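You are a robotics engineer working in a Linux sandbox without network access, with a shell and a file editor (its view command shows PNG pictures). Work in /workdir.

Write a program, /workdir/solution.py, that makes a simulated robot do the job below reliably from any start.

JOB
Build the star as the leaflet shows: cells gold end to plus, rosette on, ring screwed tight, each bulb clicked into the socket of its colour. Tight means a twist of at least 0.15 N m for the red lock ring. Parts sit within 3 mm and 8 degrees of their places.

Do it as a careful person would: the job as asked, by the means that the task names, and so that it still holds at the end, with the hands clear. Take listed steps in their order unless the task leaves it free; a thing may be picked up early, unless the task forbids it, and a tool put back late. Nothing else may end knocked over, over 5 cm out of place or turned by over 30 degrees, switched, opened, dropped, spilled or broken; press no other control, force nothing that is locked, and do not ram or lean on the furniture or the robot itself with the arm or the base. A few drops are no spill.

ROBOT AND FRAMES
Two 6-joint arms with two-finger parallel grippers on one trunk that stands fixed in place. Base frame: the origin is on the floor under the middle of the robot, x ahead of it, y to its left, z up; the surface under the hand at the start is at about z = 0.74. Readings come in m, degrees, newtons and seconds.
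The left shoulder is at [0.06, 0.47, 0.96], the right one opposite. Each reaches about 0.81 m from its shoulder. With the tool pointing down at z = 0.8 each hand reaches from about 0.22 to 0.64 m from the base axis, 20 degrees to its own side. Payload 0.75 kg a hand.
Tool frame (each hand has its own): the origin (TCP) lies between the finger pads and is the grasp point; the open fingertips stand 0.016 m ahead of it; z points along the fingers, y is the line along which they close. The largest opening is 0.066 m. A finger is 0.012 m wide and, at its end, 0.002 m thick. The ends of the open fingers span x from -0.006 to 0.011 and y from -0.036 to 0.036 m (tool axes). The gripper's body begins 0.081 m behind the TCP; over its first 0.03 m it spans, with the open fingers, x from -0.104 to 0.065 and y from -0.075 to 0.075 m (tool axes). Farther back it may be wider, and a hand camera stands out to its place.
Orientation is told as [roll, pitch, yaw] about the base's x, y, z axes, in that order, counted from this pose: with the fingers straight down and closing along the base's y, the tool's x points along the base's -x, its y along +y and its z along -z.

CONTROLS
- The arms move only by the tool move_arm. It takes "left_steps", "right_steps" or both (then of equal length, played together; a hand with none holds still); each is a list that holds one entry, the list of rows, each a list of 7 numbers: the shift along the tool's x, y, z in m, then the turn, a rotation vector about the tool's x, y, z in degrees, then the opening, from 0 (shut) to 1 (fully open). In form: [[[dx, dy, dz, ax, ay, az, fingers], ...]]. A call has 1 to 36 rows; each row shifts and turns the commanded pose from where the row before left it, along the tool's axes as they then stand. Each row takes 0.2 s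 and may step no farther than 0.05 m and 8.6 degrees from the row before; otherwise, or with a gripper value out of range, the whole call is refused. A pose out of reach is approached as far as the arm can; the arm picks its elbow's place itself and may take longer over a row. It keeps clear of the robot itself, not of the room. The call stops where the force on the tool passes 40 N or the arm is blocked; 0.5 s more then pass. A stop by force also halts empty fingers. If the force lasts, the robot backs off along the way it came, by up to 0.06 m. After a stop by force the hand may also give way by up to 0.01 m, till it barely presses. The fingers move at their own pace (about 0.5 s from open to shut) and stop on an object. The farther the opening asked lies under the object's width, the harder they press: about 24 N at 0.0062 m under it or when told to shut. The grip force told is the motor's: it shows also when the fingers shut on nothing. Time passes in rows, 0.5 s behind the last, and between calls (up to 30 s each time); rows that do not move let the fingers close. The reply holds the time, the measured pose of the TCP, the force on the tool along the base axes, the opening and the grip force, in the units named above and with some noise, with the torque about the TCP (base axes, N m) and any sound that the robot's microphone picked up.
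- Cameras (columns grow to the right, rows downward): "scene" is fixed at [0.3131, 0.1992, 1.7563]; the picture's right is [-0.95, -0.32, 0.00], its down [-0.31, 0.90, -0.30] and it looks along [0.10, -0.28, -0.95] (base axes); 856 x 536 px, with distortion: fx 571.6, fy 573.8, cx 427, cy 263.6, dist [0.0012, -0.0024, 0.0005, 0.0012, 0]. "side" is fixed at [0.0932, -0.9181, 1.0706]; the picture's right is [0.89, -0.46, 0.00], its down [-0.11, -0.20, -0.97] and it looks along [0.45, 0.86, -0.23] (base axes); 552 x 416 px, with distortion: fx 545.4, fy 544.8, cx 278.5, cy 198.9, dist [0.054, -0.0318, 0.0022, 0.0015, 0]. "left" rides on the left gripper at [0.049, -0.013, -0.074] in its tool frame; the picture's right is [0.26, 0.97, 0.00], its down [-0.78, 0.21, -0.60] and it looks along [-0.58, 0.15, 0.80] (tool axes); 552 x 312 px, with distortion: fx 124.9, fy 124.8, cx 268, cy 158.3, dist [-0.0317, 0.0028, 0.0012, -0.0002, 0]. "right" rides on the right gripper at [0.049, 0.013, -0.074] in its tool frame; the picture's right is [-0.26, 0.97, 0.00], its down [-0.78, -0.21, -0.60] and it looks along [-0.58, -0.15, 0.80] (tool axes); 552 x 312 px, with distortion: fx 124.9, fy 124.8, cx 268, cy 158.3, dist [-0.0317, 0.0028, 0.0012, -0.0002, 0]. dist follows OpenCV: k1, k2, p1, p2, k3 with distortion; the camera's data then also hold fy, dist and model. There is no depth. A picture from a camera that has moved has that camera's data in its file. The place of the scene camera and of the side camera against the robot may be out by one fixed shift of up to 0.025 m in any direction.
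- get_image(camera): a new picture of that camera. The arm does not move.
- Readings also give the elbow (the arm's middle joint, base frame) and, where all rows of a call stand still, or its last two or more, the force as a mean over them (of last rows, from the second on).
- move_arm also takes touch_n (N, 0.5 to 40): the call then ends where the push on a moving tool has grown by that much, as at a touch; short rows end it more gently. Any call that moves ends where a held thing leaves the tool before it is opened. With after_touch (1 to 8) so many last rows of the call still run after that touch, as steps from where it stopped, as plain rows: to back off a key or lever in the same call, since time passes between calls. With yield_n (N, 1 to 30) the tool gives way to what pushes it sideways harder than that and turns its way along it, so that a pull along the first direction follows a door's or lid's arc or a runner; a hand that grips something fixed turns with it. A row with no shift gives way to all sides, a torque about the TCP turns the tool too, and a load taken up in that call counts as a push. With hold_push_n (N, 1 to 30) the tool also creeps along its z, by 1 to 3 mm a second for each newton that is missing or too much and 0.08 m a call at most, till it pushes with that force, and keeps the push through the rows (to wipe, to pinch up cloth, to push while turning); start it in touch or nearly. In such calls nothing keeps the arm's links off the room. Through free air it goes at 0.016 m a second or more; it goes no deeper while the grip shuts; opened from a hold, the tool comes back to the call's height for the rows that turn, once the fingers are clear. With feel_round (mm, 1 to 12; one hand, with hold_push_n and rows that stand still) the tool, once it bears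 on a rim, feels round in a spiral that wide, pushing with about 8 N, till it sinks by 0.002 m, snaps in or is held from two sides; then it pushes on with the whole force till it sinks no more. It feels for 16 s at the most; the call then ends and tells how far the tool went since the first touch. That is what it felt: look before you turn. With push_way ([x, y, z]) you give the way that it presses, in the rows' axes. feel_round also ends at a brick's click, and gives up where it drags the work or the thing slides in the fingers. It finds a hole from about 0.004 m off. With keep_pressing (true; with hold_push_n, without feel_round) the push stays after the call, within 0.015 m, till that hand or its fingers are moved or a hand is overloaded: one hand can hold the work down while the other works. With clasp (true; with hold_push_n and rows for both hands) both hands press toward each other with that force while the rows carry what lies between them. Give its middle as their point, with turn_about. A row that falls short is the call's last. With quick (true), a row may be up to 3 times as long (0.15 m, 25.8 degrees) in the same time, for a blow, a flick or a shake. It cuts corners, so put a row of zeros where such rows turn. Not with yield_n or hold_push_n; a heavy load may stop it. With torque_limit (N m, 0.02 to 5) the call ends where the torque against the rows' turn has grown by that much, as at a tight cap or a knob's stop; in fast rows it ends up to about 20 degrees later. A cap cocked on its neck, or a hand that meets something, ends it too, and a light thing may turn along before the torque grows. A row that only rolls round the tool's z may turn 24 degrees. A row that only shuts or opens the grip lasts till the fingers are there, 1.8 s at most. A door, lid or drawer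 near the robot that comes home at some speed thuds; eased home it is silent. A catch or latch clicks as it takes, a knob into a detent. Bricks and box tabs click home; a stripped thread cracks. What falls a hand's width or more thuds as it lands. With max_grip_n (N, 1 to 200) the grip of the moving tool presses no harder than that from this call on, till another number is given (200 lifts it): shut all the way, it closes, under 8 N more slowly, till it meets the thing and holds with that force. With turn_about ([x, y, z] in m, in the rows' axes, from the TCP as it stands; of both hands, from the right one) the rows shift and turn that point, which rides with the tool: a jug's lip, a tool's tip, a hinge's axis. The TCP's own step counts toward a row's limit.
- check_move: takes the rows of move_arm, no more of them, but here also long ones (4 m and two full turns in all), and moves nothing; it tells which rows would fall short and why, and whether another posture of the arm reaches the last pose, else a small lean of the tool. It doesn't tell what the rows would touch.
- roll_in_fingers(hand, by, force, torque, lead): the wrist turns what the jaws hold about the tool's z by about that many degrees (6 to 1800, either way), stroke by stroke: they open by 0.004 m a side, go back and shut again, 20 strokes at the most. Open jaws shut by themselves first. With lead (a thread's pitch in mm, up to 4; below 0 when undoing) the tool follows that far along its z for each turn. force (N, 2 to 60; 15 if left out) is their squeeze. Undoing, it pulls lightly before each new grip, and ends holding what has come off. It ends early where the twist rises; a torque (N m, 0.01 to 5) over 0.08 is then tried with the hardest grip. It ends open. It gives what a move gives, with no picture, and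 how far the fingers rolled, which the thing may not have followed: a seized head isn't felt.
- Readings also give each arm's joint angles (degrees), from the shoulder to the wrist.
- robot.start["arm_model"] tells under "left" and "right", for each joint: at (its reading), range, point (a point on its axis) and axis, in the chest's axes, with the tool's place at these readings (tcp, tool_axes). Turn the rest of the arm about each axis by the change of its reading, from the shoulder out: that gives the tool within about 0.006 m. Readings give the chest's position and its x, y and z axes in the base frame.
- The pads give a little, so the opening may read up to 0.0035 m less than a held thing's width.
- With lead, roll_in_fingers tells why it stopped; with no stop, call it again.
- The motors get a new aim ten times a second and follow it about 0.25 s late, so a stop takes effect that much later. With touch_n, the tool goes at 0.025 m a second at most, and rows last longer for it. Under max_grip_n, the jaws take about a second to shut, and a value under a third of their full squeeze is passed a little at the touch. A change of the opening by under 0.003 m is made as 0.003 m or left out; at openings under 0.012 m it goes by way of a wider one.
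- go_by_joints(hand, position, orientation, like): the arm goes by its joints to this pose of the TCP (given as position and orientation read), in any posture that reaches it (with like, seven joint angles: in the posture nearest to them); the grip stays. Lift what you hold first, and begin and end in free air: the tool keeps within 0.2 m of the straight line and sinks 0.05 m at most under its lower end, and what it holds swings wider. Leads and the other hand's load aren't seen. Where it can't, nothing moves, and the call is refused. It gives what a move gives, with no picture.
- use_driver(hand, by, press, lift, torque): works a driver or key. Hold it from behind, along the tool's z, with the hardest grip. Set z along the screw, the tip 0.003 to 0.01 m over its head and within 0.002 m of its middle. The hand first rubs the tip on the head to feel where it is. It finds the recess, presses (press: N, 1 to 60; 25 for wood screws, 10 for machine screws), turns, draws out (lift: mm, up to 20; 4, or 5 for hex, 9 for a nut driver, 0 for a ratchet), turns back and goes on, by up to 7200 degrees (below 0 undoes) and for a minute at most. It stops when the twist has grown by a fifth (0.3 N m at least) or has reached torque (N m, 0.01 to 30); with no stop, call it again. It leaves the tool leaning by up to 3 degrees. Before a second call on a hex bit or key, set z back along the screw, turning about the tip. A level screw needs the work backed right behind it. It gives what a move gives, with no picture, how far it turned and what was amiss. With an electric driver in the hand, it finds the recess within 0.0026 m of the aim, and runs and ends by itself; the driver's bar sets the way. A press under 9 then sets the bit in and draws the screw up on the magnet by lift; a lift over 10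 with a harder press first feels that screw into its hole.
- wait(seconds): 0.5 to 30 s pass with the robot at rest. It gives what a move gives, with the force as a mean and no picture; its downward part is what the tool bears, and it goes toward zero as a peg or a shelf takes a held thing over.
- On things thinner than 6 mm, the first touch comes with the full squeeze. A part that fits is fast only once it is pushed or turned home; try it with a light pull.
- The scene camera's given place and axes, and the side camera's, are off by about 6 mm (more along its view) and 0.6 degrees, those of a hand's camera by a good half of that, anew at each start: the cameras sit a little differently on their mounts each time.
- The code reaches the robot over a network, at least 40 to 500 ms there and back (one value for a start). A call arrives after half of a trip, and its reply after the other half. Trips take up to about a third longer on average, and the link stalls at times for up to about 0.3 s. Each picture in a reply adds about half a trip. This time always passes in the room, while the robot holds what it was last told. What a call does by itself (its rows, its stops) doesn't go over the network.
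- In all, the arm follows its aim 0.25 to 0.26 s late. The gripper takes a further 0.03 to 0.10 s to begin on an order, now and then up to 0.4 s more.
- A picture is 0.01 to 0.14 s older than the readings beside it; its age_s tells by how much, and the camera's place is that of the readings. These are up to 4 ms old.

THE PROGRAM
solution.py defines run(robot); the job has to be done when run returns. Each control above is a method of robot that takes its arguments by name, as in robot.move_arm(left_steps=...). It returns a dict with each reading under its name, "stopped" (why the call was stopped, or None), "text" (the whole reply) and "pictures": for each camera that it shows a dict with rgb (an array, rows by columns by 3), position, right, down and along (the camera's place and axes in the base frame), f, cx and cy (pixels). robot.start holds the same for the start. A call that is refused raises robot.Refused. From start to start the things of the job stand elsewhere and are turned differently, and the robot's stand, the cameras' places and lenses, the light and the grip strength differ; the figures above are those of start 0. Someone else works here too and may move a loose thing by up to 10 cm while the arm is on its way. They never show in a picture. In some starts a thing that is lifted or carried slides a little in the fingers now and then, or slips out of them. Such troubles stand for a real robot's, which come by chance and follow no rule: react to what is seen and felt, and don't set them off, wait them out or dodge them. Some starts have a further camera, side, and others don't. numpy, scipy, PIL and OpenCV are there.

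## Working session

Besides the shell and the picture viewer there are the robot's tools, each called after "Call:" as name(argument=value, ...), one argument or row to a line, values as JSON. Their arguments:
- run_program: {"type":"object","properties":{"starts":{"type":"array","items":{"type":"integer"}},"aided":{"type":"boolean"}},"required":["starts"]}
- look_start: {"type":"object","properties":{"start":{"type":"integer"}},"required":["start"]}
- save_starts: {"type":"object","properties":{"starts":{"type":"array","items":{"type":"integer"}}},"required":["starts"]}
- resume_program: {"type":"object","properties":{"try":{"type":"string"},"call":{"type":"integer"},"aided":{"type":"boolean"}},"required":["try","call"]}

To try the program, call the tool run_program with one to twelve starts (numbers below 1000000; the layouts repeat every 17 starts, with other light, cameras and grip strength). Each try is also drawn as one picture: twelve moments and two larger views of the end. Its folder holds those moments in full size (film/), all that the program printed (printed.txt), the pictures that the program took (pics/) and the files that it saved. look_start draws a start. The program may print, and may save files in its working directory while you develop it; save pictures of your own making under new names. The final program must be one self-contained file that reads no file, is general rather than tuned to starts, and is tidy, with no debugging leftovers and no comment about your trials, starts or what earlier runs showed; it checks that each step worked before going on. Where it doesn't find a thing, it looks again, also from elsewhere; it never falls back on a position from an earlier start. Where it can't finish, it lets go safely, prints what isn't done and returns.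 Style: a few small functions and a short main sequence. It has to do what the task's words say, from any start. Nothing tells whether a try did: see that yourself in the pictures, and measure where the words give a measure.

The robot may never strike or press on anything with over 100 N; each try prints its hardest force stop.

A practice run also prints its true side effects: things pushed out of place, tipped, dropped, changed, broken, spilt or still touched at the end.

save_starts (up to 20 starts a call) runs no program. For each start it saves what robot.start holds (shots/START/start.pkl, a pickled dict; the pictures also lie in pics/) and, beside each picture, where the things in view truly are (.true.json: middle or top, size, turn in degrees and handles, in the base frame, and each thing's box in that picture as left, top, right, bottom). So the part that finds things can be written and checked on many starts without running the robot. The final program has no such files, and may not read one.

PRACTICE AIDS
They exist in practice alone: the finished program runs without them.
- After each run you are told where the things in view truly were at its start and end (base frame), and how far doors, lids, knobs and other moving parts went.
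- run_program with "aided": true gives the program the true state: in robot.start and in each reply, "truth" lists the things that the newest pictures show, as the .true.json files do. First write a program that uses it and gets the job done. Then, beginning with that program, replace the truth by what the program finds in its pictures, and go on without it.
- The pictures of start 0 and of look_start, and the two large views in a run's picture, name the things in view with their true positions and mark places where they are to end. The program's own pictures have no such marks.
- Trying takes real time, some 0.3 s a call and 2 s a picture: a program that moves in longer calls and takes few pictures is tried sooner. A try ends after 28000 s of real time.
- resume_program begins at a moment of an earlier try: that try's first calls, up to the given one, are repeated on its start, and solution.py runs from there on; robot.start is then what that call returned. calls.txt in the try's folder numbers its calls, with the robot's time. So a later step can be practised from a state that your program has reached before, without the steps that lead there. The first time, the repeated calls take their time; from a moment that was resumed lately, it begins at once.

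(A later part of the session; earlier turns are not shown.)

```bash
cd /workdir; cat src/60_planning.py src/70_bench.py
```

```text
# ---------------------------------------------------------------- planning

TILTS = (0, 15, 25, 35, 45, 50)
Grasp = namedtuple("Grasp", "cost arm attitude width")
Plan = namedtuple("Plan", "cost grasp target")
Stroke = namedtuple("Stroke", "cost arm tool way")


def cell_of(points):
    index = np.round((points[..., :2] - MAP_CORNER) / GRID).astype(int)
    return tuple(np.clip(index[..., k], 0, round(MAP_SIZE[k] / GRID) - 1) for k in (0, 1))


def widen(heights, margin):
    return cv2.dilate(heights, cv2.getStructuringElement(cv2.MORPH_ELLIPSE, (2 * round(margin / GRID) + 1,) * 2))


class Relief:
    """The heights of the table, the robot's stand, the leaflet and some things, to tell where there is room."""

    def __init__(self, things):
        self.things, x = things, map_points(0, GRID)[..., 0]
        self.heights = np.select([x < 0.188, x > 0.79], [0.845, 1.0], TABLE).astype(np.float32)
        for thing in things:
            points = apply(thing.pose, thing.points)
            np.maximum.at(self.heights, cell_of(points), points[:, 2].astype(np.float32))
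        self.widened = [widen(self.heights, margin) for margin in (0.002, 0.006, 0.012)]

    def including(self, thing):
        return Relief([*self.things, thing])

    def room(self, points, level):
        return (points[:, 2] - self.widened[level][cell_of(points)]).min()

    def crowding(self, tool, opening):
        """0 where the hand has ample room, 1 or 2 where it has less and infinity where it does not fit."""
        finger = FINGER_POINTS + [0, opening / 2, 0]
        fingers, body = apply(tool, np.r_[finger, finger * [1, -1, 1]]), apply(tool, HAND_POINTS)
        fingers[:, 2] = np.maximum(fingers[:, 2], TABLE + 0.002)
        if self.room(fingers, 0) < 0.001 or self.room(body, 1) < 0.005:
            return np.inf
        return int(self.room(fingers, 1) < 0.001) + int(self.room(body, 2) < 0.01)


def strain(arm, tool):
    """How near a pose is to the arm's limits; infinity if it, or the way down to it, is beyond them."""
    q = arm.solve(tool)
    if q is None or arm.solve(shift(z=0.04) @ tool, q) is None:
        return np.inf
    spare = np.minimum(q - arm.offsets - JOINT_LOW, JOINT_HIGH - q + arm.offsets)
    stretch, wrist = max(0, BENT_ELBOW + 5 - q[2]) / 11, max(0, 35 - q[4]) / 15
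    return 2 * (np.maximum(0, 1 - spare / [10, 12, 20, 25, 10, 25])**2).sum() + stretch**2 + wrist**2


def grip_pose(thing, attitude, width):
    """The tool's pose on a thing, with the open fingertips just off its floor, and how far that raised it.

    The attitude is a heading, counted from a lying thing's axis, a tilt toward it and a lean to the side.
    """
    heading, tilt, lean = attitude
    pose, flat = thing.pose, is_lying(thing.pose)
    centre = pose[:3, 3] + max(thing.floor, 0) * UP
    floor = pose[2, 3] + (max(thing.floor, -thing.width / 2) if flat else thing.floor)
    heading += bearing(pose[:, 2]) * flat
    tool = shift(*centre) @ turn("z", heading) @ turn("x", lean) @ turn("y", 180 - tilt) @ shift(*-PINCH)
    tips = np.array(list(product((-0.002, 0.008), np.array([-1, 1]) * (width + PLAY + 0.005) / 2, [FINGERTIP])))
    rise = max(0, floor + 0.0015 - apply(tool, tips)[:, 2].min()) / way_up(tool)[2]
    return shift(*rise * way_up(tool)) @ tool, rise * flat


def attitudes(thing):
    """The attitudes in which the fingers can hold a thing, each with the width between them and a cost."""
    if not is_lying(thing.pose):
        return [((heading, tilt, 0), thing.width, 0) for heading in range(0, 360, 20) for tilt in TILTS]
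    across = [((end + skew, tilt, lean), thing.width, (skew / 12)**2 + (lean / 15)**2) for end, skew, tilt, lean
              in product((0, 180), (0, -18, 18), (-45, -40, -35, -30, -15, 0, 15, 30, 45), range(-30, 31, 10))]
    return across + [((side, tilt, 0), 0.05, 3) for side in (-90, 90) for tilt in TILTS if not thing.socket]


def grasps(arms, thing, relief):
    """The ways to grip a thing where it rests, best first; those tried before or seen end-on count as worse."""
    found = []
    for attitude, width, cost in attitudes(thing):
        tool, rise = grip_pose(thing, attitude, width)
        cost += (attitude[1] / 50)**2 + (max(rise - 0.002, 0) / 0.004)**2
        for arm in arms if rise < 0.0085 else ():
            total = cost + strain(arm, tool)
            if total < np.inf:
                eye = apply(inv(thing.pose), arm.camera(tool)[:3, 3])
                total += 5 * (is_lying(thing.pose) and abs(angle_between(eye, UP) - 90) > 62)
                total += 2 * sum(norm(np.subtract(old.attitude, attitude)) < 15
                                 for old in thing.tried if old.arm is arm)
                found.append(Grasp(total + relief.crowding(tool, width + PLAY), arm, attitude, width))
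    return sorted((grasp for grasp in found if grasp.cost < np.inf), key=lambda grasp: grasp.cost)


def placing(arm, held, width, target, relief):
    """The cost of the best way to put a held part at a target, and the target spun about its axis for it."""
    best = np.inf, target
    for spin in range(0, 360, 6):
        tool = target @ turn("z", spin) @ inv(held)
        cost = (angle_between(tool[:3, 2], -UP) / 50)**2 + (tool[2, 1] / 0.25)**2
        cost += strain(arm, tool) if cost < min(best[0], 6) else np.inf
        if cost < best[0]:
            cost += relief.crowding(tool, width + 0.006)
            best = min(best, (cost, target @ turn("z", spin)), key=lambda entry: entry[0])
    return best


def plan_move(options, thing, target, relief):
    """The best of some grasps for taking a thing to a target, at an infinite cost if none of them will do."""
    best, known = Plan(np.inf, None, None), {}
    for grasp in options:
        if grasp.cost >= best.cost:
            break
        held = inv(grip_pose(thing, grasp.attitude, grasp.width)[0]) @ thing.pose
        key = grasp.arm, grasp.width, *np.round(held[:3, 2], 2)
        if key not in known:
            known[key] = placing(grasp.arm, held, grasp.width, target, relief)[0]
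        if grasp.cost + known[key] < best.cost:
            best = Plan(grasp.cost + known[key], grasp, target)
    return best


def free_rests(part, arm, occupied):
    """Poses in which a part could lie for an arm, those with most room, in good reach and close by first."""
    points = map_points(TABLE, 0.04).reshape(-1, 3)
    clear = GRID * cv2.distanceTransform((~occupied).astype(np.uint8), cv2.DIST_L2, 3)[cell_of(points)]
    rests = []
    for point, room in zip(points, clear - np.abs(part.profile).max()):
        inward = (SHOULDER[arm.side] - point)[:2]
        if room > 0.012 and 0.25 < norm(inward) < 0.6 and abs(point[1]) < 0.54:
            cost = abs(norm(inward) - 0.45) - 3 * min(room, 0.04) + 0.3 * norm(point - part.pose[:3, 3])
            rests += [(cost + abs(yaw) / 1500, shift(*point[:2]) @ turn("z", bearing(inward) + yaw) @ part.rests[0])
                      for yaw in ((0, 30, -30, 60, -60, 90, -90) if is_lying(part.rests[0]) else (0,))]
    return [pose for _, pose in sorted(rests, key=lambda entry: entry[0])]


def plan_fitting(arms, part, star, relief):
    return plan_move(grasps(arms, part, relief.including(part)), part, star.pose @ part.seat, relief)


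def plan_detour(arms, part, star, relief, allowed):
    """The best way to lay a part down on allowed cells, counting what it costs to fit it from there."""
    options, best = grasps(arms, part, relief.including(part)), Plan(np.inf, None, None)
    able = [SHOULDER[side] for side in {grasp.arm.side for grasp in options}]
    later = Relief([star if thing.name == star.name else thing for thing in relief.things])
    for arm in sorted(arms, key=lambda arm: norm(SHOULDER[arm.side] - part.pose[:3, 3])):
        rests = [rest for rest in free_rests(part, arm, (relief.heights > TABLE + 0.002) | ~allowed)
                 if any(norm((shoulder - rest[:3, 3])[:2]) < 0.62 for shoulder in able)]
        for count, rest in enumerate(rests[:50]):
            if best.cost < 4 + count / 5:
                break
            plan = plan_move(options, part, rest, relief)
            if plan.cost / 2 < best.cost:
                onward = plan_fitting([arm], part.at(rest), star, later).cost
                best = min(best, plan._replace(cost=plan.cost / 2 + min(onward, 30)), key=lambda entry: entry.cost)
    return best


def plan_nudge(arms, part, relief, length=0.04):
    """The best stroke of the fingertips for pushing a part to where it can be gripped."""
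    best, around = Stroke(np.inf, None, None, None), relief.including(part)
    points, centre = apply(part.pose, part.points), part.pose[:3, 3]
    for angle in range(0, 360, 20):
        way, moved = polar(1, angle), part.at(shift(*polar(length, angle)) @ part.pose)
        if min(relief.room(points + far * way, 0) for far in (length / 2, length)) < -0.005:
            continue
        onward = min((grasp.cost for grasp in grasps(arms, moved, relief.including(moved))), default=20)
        onward += 2 * sum(relief.room(points + far * way, 2) < -0.005 for far in (length / 2, length, 2 * length))
        back = np.r_[(centre + ((points - centre) @ way).min() * way)[:2], points[:, 2].min() + 0.003]
        for arm, behind, skew, tilt in product(arms, (0.012, 0.022, 0.032), range(-180, 180, 30), (0, 20, 35, 50)):
            tool = pointing(back - behind * way, angle + skew, tilt) @ shift(z=-FINGERTIP)
            stroke = (behind + length) * way
            cost = onward + 100 * behind + (tilt / 50)**2 + abs(np.sin(np.radians(skew)))
            cost += strain(arm, tool) + strain(arm, shift(*stroke) @ tool) if cost < best.cost else 0
            if cost < best.cost:
                cost += around.crowding(tool, PLAY) + relief.crowding(shift(*stroke) @ tool, PLAY)
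                best = min(best, Stroke(cost, arm, tool, stroke), key=lambda entry: entry.cost)
    return best


# With its post here and a socket toward the right shoulder, all of the star is in good reach.
BEST_PLACE = np.array([0.405, 0.01, TABLE])


def glide(start, end, late=1, turn_late=1, count=12):
    """Level poses from one to another; the shift along y and the turn come late by these powers."""
    way, yaw = end[:3, 3] - start[:3, 3], bearing(start[:, 0])
    swing = wrap(bearing(end[:, 0]) - yaw)
    return [shift(*start[:3, 3] + way * [part, part**late, 0]) @ turn("z", yaw + swing * part**turn_late)
            for part in np.linspace(0, 1, count)]


def swept(path, margin):
    """The cells of the table that the star passes over or near."""
    area = np.zeros(np.round(MAP_SIZE / GRID).astype(int), np.uint8)
    for pose in path:
        outline = [np.c_[cell_of(apply(pose, STAR_CORNERS))[::-1]].astype(np.int32)]
        cv2.polylines(cv2.fillPoly(area, outline, 1), outline, True, 1, round(2 * margin / GRID))
    return area > 0


def in_the_way(things, area):
    return [thing for thing in things
            if thing.pose is not None and area[cell_of(apply(thing.pose, thing.points[::7]))].any()]


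def plan_slide(star, blocks, parts):
    """The way along which to slide the star into good reach, past the blocks and through few parts."""
    best, yaw = (np.inf, None), bearing(star.pose[:, 0])
    for x, y, skew in product((0, -0.015, 0.015, -0.03, 0.03), (0, -0.015, 0.015, -0.03, 0.03), (0, -8, 8, -16, 16)):
        point = BEST_PLACE + [x, y, 0]
        swing = (bearing(SHOULDER["right"] - point) + skew - SOCKET_ANGLE["orange"] - yaw) % 72
        for swing, late, turn_late in product((swing, swing - 72), (1, 3), (1, 3, 0.5)):
            cost = (x * x + y * y) / 0.015**2 + (skew / 8)**2 + (swing / 45)**2
            cost += 0.1 * (late != 1) + 0.1 * (turn_late != 1)
            if cost < best[0]:
                way = star.pose, shift(*point) @ turn("z", yaw + swing), late, turn_late
                path = glide(*way)[1:]
                cost += 8 * len(in_the_way(blocks, swept(path, 0.008))) + len(in_the_way(parts, swept(path, 0.016)))
                best = min(best, (cost, way), key=lambda entry: entry[0])
    return glide(*best[1], count=40)


# ------------------------------------------------------------------- bench

# Poses from which a hand camera is calibrated: distance short of the star, heading, tilt, roll and height.
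LOOKOUTS = [(0, 0, 25, 0, 0.93), (0, 30, 10, -60, 0.9), (0.17, 20, 50, 0, 0.88), (0.2, -15, 30, 20, 0.95),
            (0, -35, 35, 0, 0.88), (0, -30, 10, 60, 0.9)]
AFAR = {"level": 0.02, "height": 0.02, "dip": 0.6}


class Bench:
    """The robot and what it knows of the things on the table."""

    def __init__(self, robot):
        self.robot, self.arms = robot, [Arm(robot, side) for side in SHOULDER]
        self.star = Thing("star frame", star_shape, STAR_POINTS, 0.25, 0.026, 0.042)
        self.blocks = [Block("bulb holder", 0.19, 0.11, 0.018), Block("cell rest", 0.07, 0.084, 0.0065)]
        self.cells = [make_cell("first", 0.04), make_cell("second", -0.04)]
        self.rosette, self.ring = make_rosette(), make_ring()
        self.bulbs = [make_bulb(colour) for colour in ("white", *SOCKETS)]
        self.parts = [*self.cells, self.rosette, self.ring, *self.bulbs]
        self.scene_pose = camera_pose(robot.start["pictures"]["scene"])
        self.sightings, self.stars, self.home, self.bare, self.tight = [], [], None, None, False

    def set_star(self, pose):
        self.star.pose = pose
        for part in self.parts:
            part.pose = pose @ part.seat if part.seated else part.pose

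    def relief(self, without=None):
        return Relief([thing for thing in [self.star, *self.blocks, *self.parts]
                       if thing.pose is not None and thing is not without])

    def nearest(self, point):
        return min(self.arms, key=lambda arm: norm(point - SHOULDER[arm.side]))

    def scene(self):
        picture = self.robot.get_image(camera="scene")["pictures"]["scene"]
        return View(picture, self.scene_pose, white_of(picture, self.scene_pose, None))

    def overview(self):
        """Move both arms aside, and find the star in a picture of the scene camera."""
        for arm in self.arms:
            arm.park()
        for _ in range(3):
            view = self.scene()
            pose = find(view, self.star, **AFAR)
            if pose is not None:
                self.set_star(pose)
                return view
        raise Trouble("the star frame is not to be seen")

    def calibrate(self):
        """Look at the star from several sides with both hands; then bring the scene camera into line."""
        for _ in range(3):
            self.overview()
            before, sightings = self.star.pose, []
            for arm in self.arms:
                outward = bearing(before[:3, 3] - SHOULDER[arm.side])
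                for short, heading, tilt, roll, height in LOOKOUTS:
                    poses = (pointing(before[:3, 3] * [1, 1, 0] - polar(short + more, outward, -height),
                                      outward + heading, tilt) @ turn("z", roll) for more in np.arange(0, 0.3, 0.02))
                    pose = next(filter(arm.is_easy, poses), None)
                    if pose is not None:
                        arm.travel(pose)
                        sightings.append(sight_star(arm, len(self.stars), before))
                arm.park()
            self.overview()
            sightings = [sighting for sighting in sightings if sighting]
            if gap(before, self.star.pose) < 0.003 and len(sightings) >= 8:
                self.sightings += sightings
                self.stars = calibrate(self.arms, self.sightings, self.stars + [before])
                self.scene_pose = self.stars[-1] @ inv(self.star.pose) @ self.scene_pose
                return self.set_star(self.stars[-1])
        raise Trouble("the hand cameras could not be calibrated")

    def locate(self, view, part, hub=0.062):
        """Search a view for a part, which may also lie on something else, but not this near to the star's post."""
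        taken = [(apply(self.star.pose, centre), 0.018) for centre in SOCKETS.values()] + [(self.star.pose[:3, 3], hub)]
        taken += [(other.pose[:3, 3], 0.012) for other in self.parts if other is not part and other.pose is not None]
        part.pose = spot(view, part, taken, self.blocks[0])
        if part.pose is not None and (is_lying(part.pose) or part.bore):
            rise = np.median(self.relief(part).heights[cell_of(apply(part.pose, part.points))]) - TABLE
            ray = (view.pose - part.pose)[:3, 3]
            raised = shift(*ray * rise / ray[2]) @ part.pose if rise < POST_TOP else part.pose
            part.pose = fit(view, part.shape, raised, slack(raised)).pose

    def survey(self):
        """Bring the poses of all loose things up to date; those not seen become None."""
        view = self.overview()
        self.bare = bare_table(view)
        for thing in self.blocks:
            thing.pose = find(view, thing)
        loose = [part for part in self.parts if not part.seated]
        for part in loose:
            part.pose = measure(view, part, part.pose)
        for part in loose:
            if part.pose is None:
                self.locate(view, part)
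```

```bash
cd /workdir; cat src/80_handling.py src/90_job.py
```

```text
# ---------------------------------------------------------------- handling

def squared(held):
    """A pose in the tool's frame after the pads have centred the thing and brought its axis into line."""
    axis = held[:3, 2] * ([0, 1, 0] if abs(held[1, 2]) > 0.7 else [1, 0, 1])
    pose = from_step([0, 0, 0, *np.degrees(np.cross(held[:3, 2], axis / norm(axis)))]) @ held
    pose[:3, 3] = held[:3, 3] * [1, 0, 1]
    return pose


def in_hand(arm, view):
    """The pose of the held part in the tool's frame, measured anew; as it was if it cannot be made out."""
    if not arm.grips():
        raise Trouble(f"the {arm.load.name} slipped from the fingers")
    swing = 10 if arm.load.socket else 4
    pose = measure_closely(view, arm.load, arm.pose @ arm.held, (0.003, 0.003, 0.003, swing, swing, 0.01))
    return arm.held if pose is None else inv(arm.pose) @ pose


def approach(bench, arm, tool, width):
    """Bring the open hand to stand over a pose, with the other arm out of the way; gives its view."""
    for other in bench.arms:
        if other is not arm:
            other.park()
    arm.width = width
    arm.fingers(width + PLAY)
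    arm.travel(shift(*0.04 * way_up(tool)) @ tool)
    return arm.look()


def confirm(view, thing):
    """Measure a thing in a close view, where it has to be about as it was last seen."""
    if isinstance(thing, Part):
        pose = measure_closely(view, thing, thing.pose, slack(thing.pose, height=0.002, dip=7 if thing.socket else 1))
        pose = pose if shows(view, thing, pose) else None
    else:
        pose = measure(view, thing, thing.pose, height=0.002, dip=1)
    if pose is None or gap(thing.pose, pose) > 0.012:
        raise Trouble(f"the {thing.name} is not where it was")
    thing.pose = pose


def grip(bench, thing, grasp):
    """Measure a thing from close by and shut the fingers on it, a little higher if they catch on something wider."""
    arm = grasp.arm
    note('grip', thing.name, arm.side, grasp.attitude, grasp.width, round(grasp.cost, 1))  # dev
    thing.tried.append(grasp)
    confirm(approach(bench, arm, grip_pose(thing, grasp.attitude, grasp.width)[0], grasp.width), thing)
    tool = grip_pose(thing, grasp.attitude, grasp.width)[0]
    for rise in (0, 0.002):
        arm.descend(shift(z=rise) @ tool, (0.022, 0.009, 0), way_up(tool))
        note('  down', err(arm, tool, PINCH), arm.q.round(), arm.reading('force'))  # dev
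        arm.held = squared(inv(arm.pose) @ thing.pose)
        opening = arm.fingers(0)
        if arm.grips():
            return
        arm.fingers(grasp.width + PLAY)
        note('  shut to', opening)  # dev
        if opening < grasp.width:
            break
    raise Trouble(f"the fingers found no hold on the {thing.name}")


def pick(bench, part, grasp):
    arm = grasp.arm
    grip(bench, part, grasp)
    arm.load, part.clicked = part, False
    arm.lift()
    arm.held = in_hand(arm, arm.look())


def release(arm):
    """Open the fingers a little and draw the hand up and away."""
    arm.load = None
    arm.fingers(arm.width + 0.007)
    arm.lift()


def carry(bench, arm, target, height):
    """Bring the held part to stand over a target; gives the target, spun to suit the hand."""
    cost, target = placing(arm, arm.held, arm.width, target, bench.relief(arm.load))
    note('  carry', round(cost, 1), mm(to_step(target))[:3])  # dev
    if cost == np.inf:
        raise Trouble(f"the hand has no room to put the {arm.load.name}")
    hover = shift(z=height) @ target @ inv(arm.held)
    near = gap(arm.pose, hover) < 0.03 and row_count(arm.pose, hover, 0.1, 30) == 1
    (arm.line if near else arm.travel)(hover)
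    return target


def lay_down(bench, arm, rest):
    rest = carry(bench, arm, rest, 0.03)
    arm.held = in_hand(arm, arm.look())
    arm.descend(rest @ inv(arm.held), (0.01, 0))
    arm.load.pose = rest
    arm.ease()
    release(arm)


def nudge(bench, part):
    """Push a part that cannot be gripped a little way with the fingertips."""
    _, arm, tool, way = plan_nudge(bench.arms, part, bench.relief(part))
    note('nudge', part.name, round(_, 1), way)  # dev
    if arm is None:
        raise Trouble(f"the {part.name} is out of reach")
    approach(bench, arm, tool, 0)
    arm.descend(tool, (0.022, 0.009, 0), way_up(tool))
    if (arm.pose - tool)[2, 3] > 0.004:
        raise Trouble(f"the fingers found no room behind the {part.name}")
    arm.line(shift(*way) @ tool)
    arm.line(shift(*way * 0.85) @ tool)
    arm.lift()


def line_up(bench, arm):
    """Hover over the held part's seat until the part and the star are as expected; gives the tool's goal."""
    part, star = arm.load, bench.star
    for _ in range(3):
        planned, held = star.pose, arm.held
        seat = inv(planned) @ carry(bench, arm, planned @ part.seat, part.entry + 0.025)
        view = arm.look()
        arm.held = in_hand(arm, view)
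        found = (measure(view, mark, planned, level=0.006, height=0.003, dip=0.5)
                 for mark in (part.socket, GLIMPSE) if mark)
        pose = next((pose for pose in found if pose is not None), None)
        note('  hover', pose is not None and mm(to_step(inv(planned @ seat) @ pose @ seat)))  # dev
        pose = measure(bench.scene(), star, planned) if pose is None else pose
        if pose is None:
            break
        bench.set_star(pose)
        if gap(planned @ seat, pose @ seat) < 0.012 and angle_between(held[:3, 2], arm.held[:3, 2]) < 6:
            return pose @ seat @ inv(arm.held)
    raise Trouble("the star frame is not where it was")


def feel_in(arm, goal):
    """Lower the held part lightly into its seat, feeling about for it if it is blocked; tells whether it went in."""
    def height():
        return (arm.pose - goal)[2, 3]

    entry = arm.load.entry
    arm.descend(goal, (entry + 0.012, entry + 0.003, entry - 0.006))
    note('  in', err(arm, goal, PINCH))  # dev
    if height() > entry - 0.0035:
        arm.rub()
        note('  rubbed', err(arm, goal, PINCH))  # dev
        goal = shift(z=-height()) @ arm.pose
    if height() > entry - 0.0035:
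        return False
    arm.hop(goal)
    return height() < 0.009


def push_home(bench, arm):
    """Put the held part into its seat and push, harder each time, until it clicks, if it is a part that does."""
    part = arm.load
    for _ in range(3):
        goal = line_up(bench, arm)
        for harder in (0, 5, 10) if feel_in(arm, goal) else ():
            before = err(arm, goal, PINCH)  # dev
            with suppress(Trouble):
                arm.bear(part.push + harder)
            note('  pressed', before, err(arm, goal, PINCH), part.clicked, arm.reading('force'), heard(arm))  # dev
            arm.ease()
            if part.clicked or part.bore or not arm.grips():
                return release(arm)
            if (arm.pose - goal)[2, 3] < -0.006:
                raise Trouble(f"the {part.name} slid up in the fingers")
        arm.ease()
        arm.lift()
    raise Trouble(f"the {part.name} did not go into its seat")


def pat(bench, arm, part):
    """Press with both fingertips, from two sides, on a rosette or ring that hangs askew on the post."""
    top = (bench.star.pose @ part.seat)[:3, 3] + part.profile[-1, 0] * UP
    for skew in (45, -45):
        tool = pointing(top, bearing(top - SHOULDER[arm.side]) + skew, 0) @ shift(-PINCH[0], 0, -FINGERTIP)
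        approach(bench, arm, shift(z=0.02) @ tool, 0.021)
        arm.descend(tool, (0.035, 0.025, 0.015, 0.005, -0.003))
        note('  pat', err(arm, tool))  # dev
        arm.ease()
        arm.lift()


def let_go(bench):
    """After a mishap, put back what is still held and take the hands away."""
    for arm in bench.arms:
        mishaps = suppress(Trouble, bench.robot.Refused)
        with mishaps:
            arm.ease()
            if arm.load and arm.grips() and not arm.load.clicked:
                lay_down(bench, arm, arm.load.pose)
        with mishaps:
            if arm.pose[2, 3] < TRAVEL_HEIGHT or arm.opening == 0:
                release(arm)
        with mishaps:
            arm.park()


# --------------------------------------------------------------------- job

# A plan that costs more than this is weighed against a detour.
EASY = 7.0
# The twist, as it reads, at which the ring is well over the 0.15 N m asked.
TIGHT = 0.35


def get_ready(bench):
    for arm in bench.arms:
        arm.park()
        if not arm.find_mount():
            raise Trouble(f"the {arm.side} camera does not show the fingers")
    bench.calibrate()


def move_aside(bench, part, plan):
    if plan.grasp is None:
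        return nudge(bench, part)
    pick(bench, part, plan.grasp)
    lay_down(bench, plan.grasp.arm, plan.target)


def slide_star(bench):
    """Slide the star, by its post, to where the hands reach all of it; a part in its way is moved first instead."""
    star, loose = bench.star, [part for part in bench.parts if not part.seated]
    path = plan_slide(star, bench.blocks, loose)
    blocking = in_the_way(loose, swept(path, 0.016))
    note('slide', mm(to_step(path[0]))[[0, 1, 5]], mm(to_step(path[-1]))[[0, 1, 5]], [p.name for p in blocking + in_the_way(bench.blocks, swept(path, 0.008))])  # dev
    if blocking:
        part = max(blocking, key=lambda part: len(grasps(bench.arms, part, bench.relief())))
        plan = plan_detour(bench.arms, part, star.at(path[-1]), bench.relief(part), bench.bare & ~swept(path, 0.02))
        return move_aside(bench, part, plan)
    star.width = bench.ring.width if bench.ring.seated else star.width
    star.floor = HUB_TOP + 0.003 if bench.rosette.seated else star.floor
    steps = [pose @ inv(path[0]) for pose in path]
    costs = {grasp: grasp.cost + max(strain(grasp.arm, step @ grip_pose(star, grasp.attitude, star.width)[0])
                                     for step in steps[3::6]) for grasp in grasps(bench.arms, star, bench.relief())}
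    if min(costs.values(), default=np.inf) == np.inf:
        raise Trouble("the star frame is out of reach")
    grasp = min(costs, key=costs.get)
    grip(bench, star, grasp)
    grasp.arm.follow(grasp.arm.path_through([step @ grasp.arm.pose for step in steps]))
    grasp.arm.ease()
    release(grasp.arm)
    star.pose = path[-1]
    bench.calibrate()
    bench.home = path[-1]
    bench.bulbs[1:] = sorted(bench.bulbs[1:], key=lambda bulb: -gap(star.pose @ bulb.seat, shift(*SHOULDER["right"])))
    note('slid', mm(to_step(inv(path[-1]) @ star.pose)));residuals(bench)  # dev


def check_seat(bench, part, view):
    """Look whether a part is on its seat, and note whether it is fast there."""
    seat = bench.star.pose @ part.seat
    pose = measure_closely(view, part, seat, slack(seat, 0.004, 0.003, 4))
    there = pose is not None and norm((pose - seat)[:3, 3]) < 0.01 or part.clicked and shows(view, part, seat)
    note('  seat', pose is not None and mm(to_step(inv(seat) @ pose)), shows(view, part, seat), there)  # dev
    part.seated = there and (part.clicked or part.bore > 0)
    part.pose = seat if part.seated else pose if there else None


def search(bench, part):
    """Look for a part with the hand cameras, on its seat and over the table, and then near the post."""
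    seat = bench.star.pose @ part.seat
    arm = bench.nearest(seat[:3, 3])
    lookout = pointing(seat[:3, 3] + 0.03 * UP, bearing(seat[:3, 3] - SHOULDER[arm.side]), 15)
    view = approach(bench, arm, lookout, 0.05)
    check_seat(bench, part, view)
    if part.pose is None and part.bore and shows(view, part, seat):
        pat(bench, arm, part)
        check_seat(bench, part, approach(bench, arm, lookout, 0.05))
    for arm, (reach, heading) in product(bench.arms, ((0.45, -55), (0.45, -25), (0.4, 5), (0.3, -80))):
        if part.pose is None:
            heading *= np.sign(SHOULDER[arm.side][1])
            lookout = pointing(SHOULDER[arm.side] + polar(reach, heading), heading, 0)
            bench.locate(approach(bench, arm, lookout, 0.05), part)
    if part.pose is None:
        bench.locate(bench.overview(), part, hub=0.02)
    if part.pose is None:
        raise Trouble(f"the {part.name} is not to be seen")


def install(part, bench):
    """Fit a part; if no grip will do for that, bring it to a better place on the table instead."""
    if part.pose is None or gap(part.pose, bench.star.pose @ part.seat) < 0.02:
        search(bench, part)
    if part.seated:
        return
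    relief = bench.relief(part)
    plan = plan_fitting(bench.arms, part, bench.star, relief)
    note('plan', part.name, round(plan.cost, 1))  # dev
    if plan.cost > EASY:
        detour = plan_detour(bench.arms, part, bench.star, relief, bench.bare)
        note('detour', round(detour.cost, 1))  # dev
        if detour.cost <= plan.cost:
            return move_aside(bench, part, detour)
    pick(bench, part, plan.grasp)
    push_home(bench, plan.grasp.arm)
    check_seat(bench, part, plan.grasp.arm.look())
    if not part.seated:
        raise Trouble(f"the {part.name} is not fast on its seat")


def grip_ring(bench, arm, heading):
    """Measure the ring on the post and grip it with the fingertips clear of the rosette; gives its height."""
    star, ring = bench.star, bench.ring
    view = approach(bench, arm, pointing(star.pose[:3, 3] + (POST_TOP + FINGERTIP) * UP, heading, 0), ring.width)
    confirm(view, star)
    bench.set_star(star.pose)
    home = star.pose @ shift(z=HUB_TOP)
    pose = measure_closely(view, ring, shift(z=0.004) @ home, slack(home, level=0.001, height=0.006))
    if not shows(view, ring, pose):
        ring.seated, ring.pose = False, None
        raise Trouble("the ring is not to be seen on the post")
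    height = (pose - home)[2, 3]
    arm.descend(pointing(home[:3, 3] + (max(height, 0) + 0.006 + FINGERTIP) * UP, heading, 0), (0.022, 0.009, 0))
    arm.fingers(0)
    note('  ring', round(height * 1e3, 1), mm(to_step(inv(ring.pose) @ arm.pose))[:3], arm.reading('finger_force'))  # dev
    if not arm.grips():
        raise Trouble("the fingers found no hold on the ring")
    return height


def twist_tight(arm):
    """Bear on the ring, so that the star stays, and twist in small steps; tells whether it got tight."""
    arm.bear(15)
    twists = []
    while len(twists) < 8 and not (len(twists) > 1 and min(twists[-2:]) > TIGHT):
        arm.roll([1.5, 1, 0, 0])
        twists.append(arm.twist())
    note('  twists', np.round(twists, 2), mm(to_step(arm.pose))[:3], arm.reading('force'), heard(arm))  # dev
    return min(twists[-2:]) > TIGHT


def tighten(bench):
    """Screw the ring down in strokes of the wrist until it is tight."""
    post = bench.star.pose[:3, 3]
    arm = bench.nearest(post)
    for _ in range(9):
        height = grip_ring(bench, arm, bearing(post - SHOULDER[arm.side]) + 135)
        arm.bear(3)
        free = arm.roll([10] * 27, torque_limit=0.1)
        note('  stroke', mm(to_step(inv(bench.ring.pose) @ arm.pose))[:3], arm.q[5].round(), round(arm.twist(), 2), heard(arm))  # dev
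        bench.tight = not free and twist_tight(arm) and height < 0.005
        arm.ease()
        release(arm)
        if bench.tight:
            bench.ring.seat = shift(z=HUB_TOP)
            return
        arm.roll([(-135 - arm.read_q[5]) / 14] * 14)
    raise Trouble("the ring does not get tight")


def steps_left(bench):
    """What is still to do, in the leaflet's order, as pairs of a description and a function."""
    def fitting(*parts):
        return [(f"fit the {part.name}", partial(install, part)) for part in parts if not part.seated]

    steps = fitting(*bench.cells, bench.rosette, bench.ring)
    steps += [("tighten the ring", tighten)] * (not bench.tight) + fitting(*bench.bulbs)
    if steps and (bench.home is None or gap(bench.star.pose, bench.home) > 0.04):
        steps.insert(0, ("slide the star into reach", slide_star))
    return [("calibrate the arms", get_ready)] * (not bench.stars) + steps


def do_next(bench, tries):
    """Look at the table and do the next step, with a word about any mishap."""
    name = steps_left(bench)[0][0]
    try:
        if bench.stars:
            bench.survey()
        name, step = steps_left(bench)[0]
        note('=====', name)  # dev
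        step(bench)
    except (Trouble, bench.robot.Refused) as trouble:
        print(f"While trying to {name}: {trouble}.")
        note('TROUBLE', trouble)  # dev
        let_go(bench)
    tries[name] += 1


def run(robot):
    bench, tries = Bench(robot), Counter()
    while steps_left(bench) and max(tries.values(), default=0) < 12:
        do_next(bench, tries)
    let_go(bench)
    left = ", ".join(name for name, _ in steps_left(bench))
    print(f"Not done: {left}." if left else "The star is built.")
```

```bash
cd /workdir; cat mkres.py exrun.py exhelp.py nv.py hv.py dev.py simplan.py build.py
```

```text
"""mkres.py state.pkl|- exp.py : build solution.py for an experiment, with an embedded state if resumed"""
import sys,base64,glob,pickle
src=''.join(open(f).read() for f in sorted(glob.glob('src/[0-9]*.py')))
st='' if sys.argv[1]=='-' else base64.b64encode(open(sys.argv[1],'rb').read()).decode()
if st: print('resume at call',pickle.load(open(sys.argv[1],'rb'))['n'])
open('solution.py','w').write(src+open('exlog.py').read()+open('exhelp.py').read()+f'\nimport base64\nSTATE=base64.b64decode("{st}")\n'+open(sys.argv[2]).read())
compile(open('solution.py').read(),'solution.py','exec')
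_run=run;_do_next=do_next;_Bench=Bench;K=[0]
def do_next(b,tries):
    K[0]+=1
    TAG[0]=steps_left(b)[0][0]
    keep(b,f'k{K[0]}',k=K[0]);note('k',K[0],'t',max(a.reply['time'] for a in b.arms))
    if 'HOOK' in globals(): HOOK(b,K[0])
    return _do_next(b,tries)
def run(robot):
    global Bench
    ROBOT[0]=robot;LOUD[0]=False
    gi=robot.get_image
    def get_image(**k):
        r=gi(**k);TR.append((robot._n,k['camera'],r.get('truth'),r.get('time')))
        if 'heard' in r['text']: note('HEARD IN PICTURE',r['text'][-200:])
        return r
    robot.get_image=get_image
    if STATE:
        b,S=restore(robot);K[0]=S['k']-1;Bench=lambda r:b
    try: _run(robot)
    finally:
        for v in LOG: v['pic']=dict(v['pic'],rgb=cv2.imencode('.png',v['pic']['rgb'])[1])
        dump(truth=TR,base=BASE[0])
TR=[]

def snap(robot,tag,cams=('side',)):
    for c in cams:
        try: LOG.append(dict(h=c,pic=robot.get_image(camera=c)['pictures'][c],tag=tag))
        except robot.Refused: pass
def err(a,T,pt=(0,0,0)): return np.round((apply(a.pose,pt)-apply(T,pt))*1e3,1)
def heard(a): return [l.replace('; the commanded pose is now the measured one','') for l in a.reply['text'].split('\n') if not l.startswith(('left','right','chest','time'))]
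def keep(b,name='state',**kw):
    n=b.robot._n-1+BASE[0];note('kept',name)
    pickle.dump(dict(n=n,arms=[{k:x for k,x in a.__dict__.items() if k not in('robot','reply','load')} for a in b.arms],
      things=[{k:x for k,x in t.__dict__.items() if k in('pose','seated','width','floor','clicked','seat')} for t in [b.star,*b.blocks,*b.parts]],scene_pose=b.scene_pose,stars=b.stars,home=b.home,tight=b.tight,order=[u.name for u in b.bulbs],
      sightings=[(b.arms.index(s.arm),*s[1:]) for s in b.sightings],**kw),open(f'{name}.pkl','wb'))
def restore(robot):
    S=pickle.loads(STATE);ROBOT[0]=robot;BASE[0]=S['n']
    class R:
        start=dict(robot.start,pictures={k:dict(position=[0,0,0],right=[1,0,0],down=[0,1,0],along=[0,0,1]) for k in('left','right','scene')})
    b=Bench(R);b.robot=robot
    for a,d in zip(b.arms,S['arms']): a.__dict__.update(d);a.robot=robot;a.reply=robot.start
    for t,d in zip([b.star,*b.blocks,*b.parts],S['things']): t.__dict__.update(d)
    b.scene_pose,b.stars=S['scene_pose'],S['stars'];b.sightings=[Sighting(b.arms[s[0]],*s[1:]) for s in S['sightings']]
    b.home=S['home'];b.tight=S.get('tight',S['k']>7)
    if 'order' in S: b.bulbs.sort(key=lambda u:S['order'].index(u.name))
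    return b,S
def residuals(b):
    r=np.array([mm(to_step(inv(s.arm.camera(forward(s.arm.side,s.read_q+s.arm.offsets))@s.seen)@b.stars[s.session])) for s in b.sightings])
    note('cal',len(r),'rms',np.sqrt((r**2).mean(0)),'max',np.abs(r).max(0),'z',round(b.stars[0][2,3]*1e3,1),[a.offsets.round(1) for a in b.arms])
"""nv.py RUN a b [regex]: compact notes"""
import sys,re
a,b=(int(x) for x in sys.argv[2:4]) if len(sys.argv)>3 else (0,10**6)
for l in open(f'/workdir/runs/{sys.argv[1]}/notes.txt'):
    m=re.match(r'\[(\d+)\]',l)
    if not m or not a<=int(m[1])<=b or 'kept' in l: continue
    if len(sys.argv)>4 and not re.search(sys.argv[4],l): continue
    l=re.sub(r' +',' ',l).replace('[ ','[').replace(' ]',']')
    l=re.sub(r"'the \w+ tool went since the first touch: ",'',l);l=re.sub(r"stopped in row \d+ \(\w+ hand\): ",'',l).replace('it sank and bears again, or is held from two sides','sank').replace('; the commanded pose is now the measured one','')
    print(l.rstrip()[:170])
"""hv.py name RUN:call ... : hand views, middle part enlarged"""
import sys
from dev import *
ims=[];C={}
for a in sys.argv[2:]:
    r,c=a.split(':');L=C.setdefault(r,None) or log(r);C[r]=L
    v=min((v for v in L['views'] if v.get('call') is not None and v['h']!='scene'),key=lambda v:abs(v['call']-int(c)))
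    im=cv2.resize(v['pic']['rgb'][10:190,200:340],None,fx=2.8,fy=2.8,interpolation=cv2.INTER_CUBIC);cv2.putText(im,f"{r[-7:]} {v['call']} {v['by']} {v['tag'][8:]}",(5,18),0,.5,(0,255,0),1);ims.append(im)
save(grid(ims,4),sys.argv[1])
import glob,sys
for _f in sorted(glob.glob('/workdir/src/[0-9]*.py')): exec(compile(open(_f).read(),_f,'exec'))
from lib0 import *
np.set_printoptions(linewidth=200,suppress=True,precision=2)
mm=lambda s:np.round(np.asarray(s)*[1e3,1e3,1e3,1,1,1],2)
def star_true(things):
    t=[t for t in things if t['name']=='star frame'][0]
    return shift(*t['centre'][:2],TABLE)@turn('z',t['yaw'])@shift(y=-.0137)
def overlay(view,items,s=4,box=None,reach=2):
    im=cv2.resize(view.picture['rgb'],None,fx=s,fy=s,interpolation=cv2.INTER_CUBIC);allu=[]
    for shape,pose in items:
        P,N,U,hit=find_edges(view,shape,pose,reach);u=view.project(apply(pose,P));allu.append(u[u[:,0]>-1e3])
        for a,b,h in zip(u,U,hit):
            if np.abs(a).max()<3000:
                cv2.circle(im,tuple(np.round((a+.5)*s-.5).astype(int).tolist()),1,(0,255,255) if h else (255,0,255),-1)
                if h: cv2.line(im,tuple(np.round((a+.5)*s-.5).astype(int).tolist()),tuple(np.round((b+.5)*s-.5).astype(int).tolist()),(0,255,255))
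    if box is None: return im
    if len(box)==2:
        c=np.concatenate(allu);c=(c.min(0)+c.max(0))/2 if len(c) else np.array([276,156]);H,W=view.rgb.shape[:2]
        x=int(np.clip(c[0]-box[0]/2,0,W-box[0]));y=int(np.clip(c[1]-box[1]/2,0,H-box[1]));box=(x,y,x+box[0],y+box[1])
    return im[box[1]*s:box[3]*s,box[0]*s:box[2]*s]
def mk(n): return make_bulb(n.split()[0]) if n.endswith('bulb') else {'penlight cell':lambda:make_cell('first',.04),'gold rosette':make_rosette,'red lock ring':make_ring}.get(n,lambda:None)()
def view(v): return View(v['pic'],v['pose'],white_of(v['pic'],v['pose'],v.get('cast')))
def ideal(side):
    a=Arm.__new__(Arm);a.side=side;a.offsets=np.zeros(6);return a
def offline(path):
    """a Bench from a kept state, without a robot"""
    S=pickle.load(open(path,'rb'));s=st(0)
    class R: start=s
    b=Bench(R)
    for a,d in zip(b.arms,S['arms']): a.__dict__.update(d)
    for t,d in zip([b.star,*b.blocks,*b.parts],S['things']): t.__dict__.update(d)
    b.scene_pose=S['scene_pose'];b.home=S['home'];b.stars=S['stars'];return b

def note(*a): pass
import sys,time
from dev import *
import dev
G=dev.__dict__
def fake(i):
    class R: start=st(0);Refused=KeyError
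    b=Bench(R);T=tr(i);b.star.pose=star_true(T);b.stars=[1];b.bare=np.True_
    for k in b.blocks:
        t=[t for t in T if t['name']==k.name]
        if t: k.pose=shift(*t[0]['centre'][:2],TABLE)@turn('z',t[0]['yaw'])
    cells=[t for t in T if t['name']=='penlight cell']
    for p in b.parts:
        t=cells.pop() if 'cell' in p.name else ([t for t in T if p.name in t['name']] or [None])[0]
        if t is None: t=dict(centre=[.6,.45,.746],yaw=0,tilt=95)
        c=t['centre']
        if p.bore: p.pose=shift(*c[:2],TABLE)
        elif 'cell' in p.name: p.pose=shift(*c)@turn('z',t['yaw'])@turn('y',90)
        elif t['tilt']==0: p.pose=shift(*c)
        else: p.pose=shift(*c[:2])@turn('z',t['yaw']+77)@p.rests[1]
    return b
OUT=[]
def note(*a): pass
G['note']=note;G['residuals']=lambda b:None
Bench.survey=Bench.calibrate=lambda self:None
def el(a,tool):
    q=a.solve(tool)
    if q[2]<42: OUT.append(f'E{q[2]:.0f}!')
def pick(b,p,g): g.arm.load=p;g.arm.g=g;g.arm.held=inv(grip_pose(p,g.attitude,g.width)[0])@p.pose;el(g.arm,grip_pose(p,g.attitude,g.width)[0])
def lay_down(b,a,rest): OUT.append(f'{a.load.name[:3]}>{a.side[0]}({rest[0,3]:.2f},{rest[1,3]:.2f})');el(a,placing(a,a.held,a.g.width,rest,b.relief(a.load))[1]@inv(a.held));a.load.pose=rest
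def push_home(b,a):
    p=a.load;g=a.g;held=inv(grip_pose(p,g.attitude,g.width)[0])@p.pose
    c,t=placing(a,held,g.width,b.star.pose@p.seat,b.relief(p));el(a,t@inv(held));OUT.append(f'[{p.name[:3]} {a.side[0]}{g.attitude[1]} {g.cost:.0f}+{c:.0f}]'.replace(' ','_'))
def check_seat(b,p,v): p.seated=True;b.set_star(b.star.pose)
def grip(b,t,g): el(g.arm,grip_pose(t,g.attitude,g.width)[0]);OUT.append(f'STAR {g.arm.side[0]}{g.attitude[:2]}');g.arm.read_q=g.arm.solve(grip_pose(t,g.attitude,g.width)[0])
def nudge(b,p):
    cost,arm,tool,way=plan_nudge(b.arms,p,b.relief(p));OUT.append(f'NUDGE {p.name[:3]} {cost:.0f}')
    if arm is None: raise Trouble('out of reach')
    p.pose=shift(*way/norm(way)*.04)@p.pose
def tighten(b): b.tight=True
Arm.ease=lambda s:None;Arm.look=lambda s:None;Arm.follow=lambda s,p:None
G.update(pick=pick,lay_down=lay_down,push_home=push_home,check_seat=check_seat,grip=grip,release=lambda a:None,nudge=nudge,tighten=tighten,let_go=lambda b:None)
def play(b):
    tries=Counter()
    while steps_left(b) and max(tries.values(),default=0)<12:
        h=b.home;do_next(b,tries)
        if b.home is not h: h=b.home;OUT.append(f'->({h[0,3]:.3f},{h[1,3]:.3f},{(bearing(h[:,0])+18-bearing(SHOULDER["right"]-h[:3,3])+36)%72-36:.0f}) blocks:{len(in_the_way(b.blocks,swept([h],.003)))}')
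    return [n for n,_ in steps_left(b)]
import os
if os.environ.get('OLD'):
    import inspect;src=open('src_old7/60_planning.py').read();exec(src[src.index('def strain'):src.index('def grip_pose')],G);strain=G['strain']
if __name__=='__main__':
  for i in map(int,sys.argv[1:]):
    b=fake(i);OUT.clear();t0=time.time();left=play(b)
    print(i,f'{time.time()-t0:.0f}s',' '.join(OUT),left or '',flush=True)
"""build.py: final solution.py (dev lines stripped) into the given file, with a check of names"""
import glob,sys,ast,builtins,symtable,re
src=''.join(l for f in sorted(glob.glob('src/[0-9]*.py')) for l in open(f) if not l.rstrip().endswith('# dev'))
out=sys.argv[1] if len(sys.argv)>1 else 'final.py'
open(out,'w').write(src);top=symtable.symtable(src,out,'exec')
defined={s.get_name() for s in top.get_symbols() if s.is_assigned() or s.is_imported() or s.is_namespace()}
used=set()
def walk(t):
    for s in t.get_symbols():
        if s.is_referenced() and (s.is_global() or t is top):
            used.add(s.get_name())
            if s.get_name() not in defined and not hasattr(builtins,s.get_name()): print('UNDEFINED',s.get_name(),'in',t.get_name())
        if t is not top and t.get_type()=='function' and s.is_local() and not s.is_referenced() and s.get_name() not in('_','self','.0') and not any(s.get_name() in [x.get_name() for x in c.get_symbols() if x.is_free()] for c in t.get_children()): print('unused local',s.get_name(),'in',t.get_name())
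    for c in t.get_children(): walk(c)
walk(top);print('unused globals',defined-used-{'run'})
tree=ast.parse(src);attrs=[n for n in ast.walk(tree) if isinstance(n,ast.Attribute)]
loads={n.attr for n in attrs if isinstance(n.ctx,ast.Load)}
print('unread attrs',{n.attr for n in attrs if isinstance(n.ctx,ast.Store)}-loads)
print('unused methods',{f.name for c in ast.walk(tree) if isinstance(c,ast.ClassDef) for f in c.body if isinstance(f,ast.FunctionDef)}-loads-{'__init__'})
print(len(src.splitlines()),'lines; longest',max(map(len,src.splitlines())),'; over 120:',sum(len(l)>120 for l in src.splitlines()))
```

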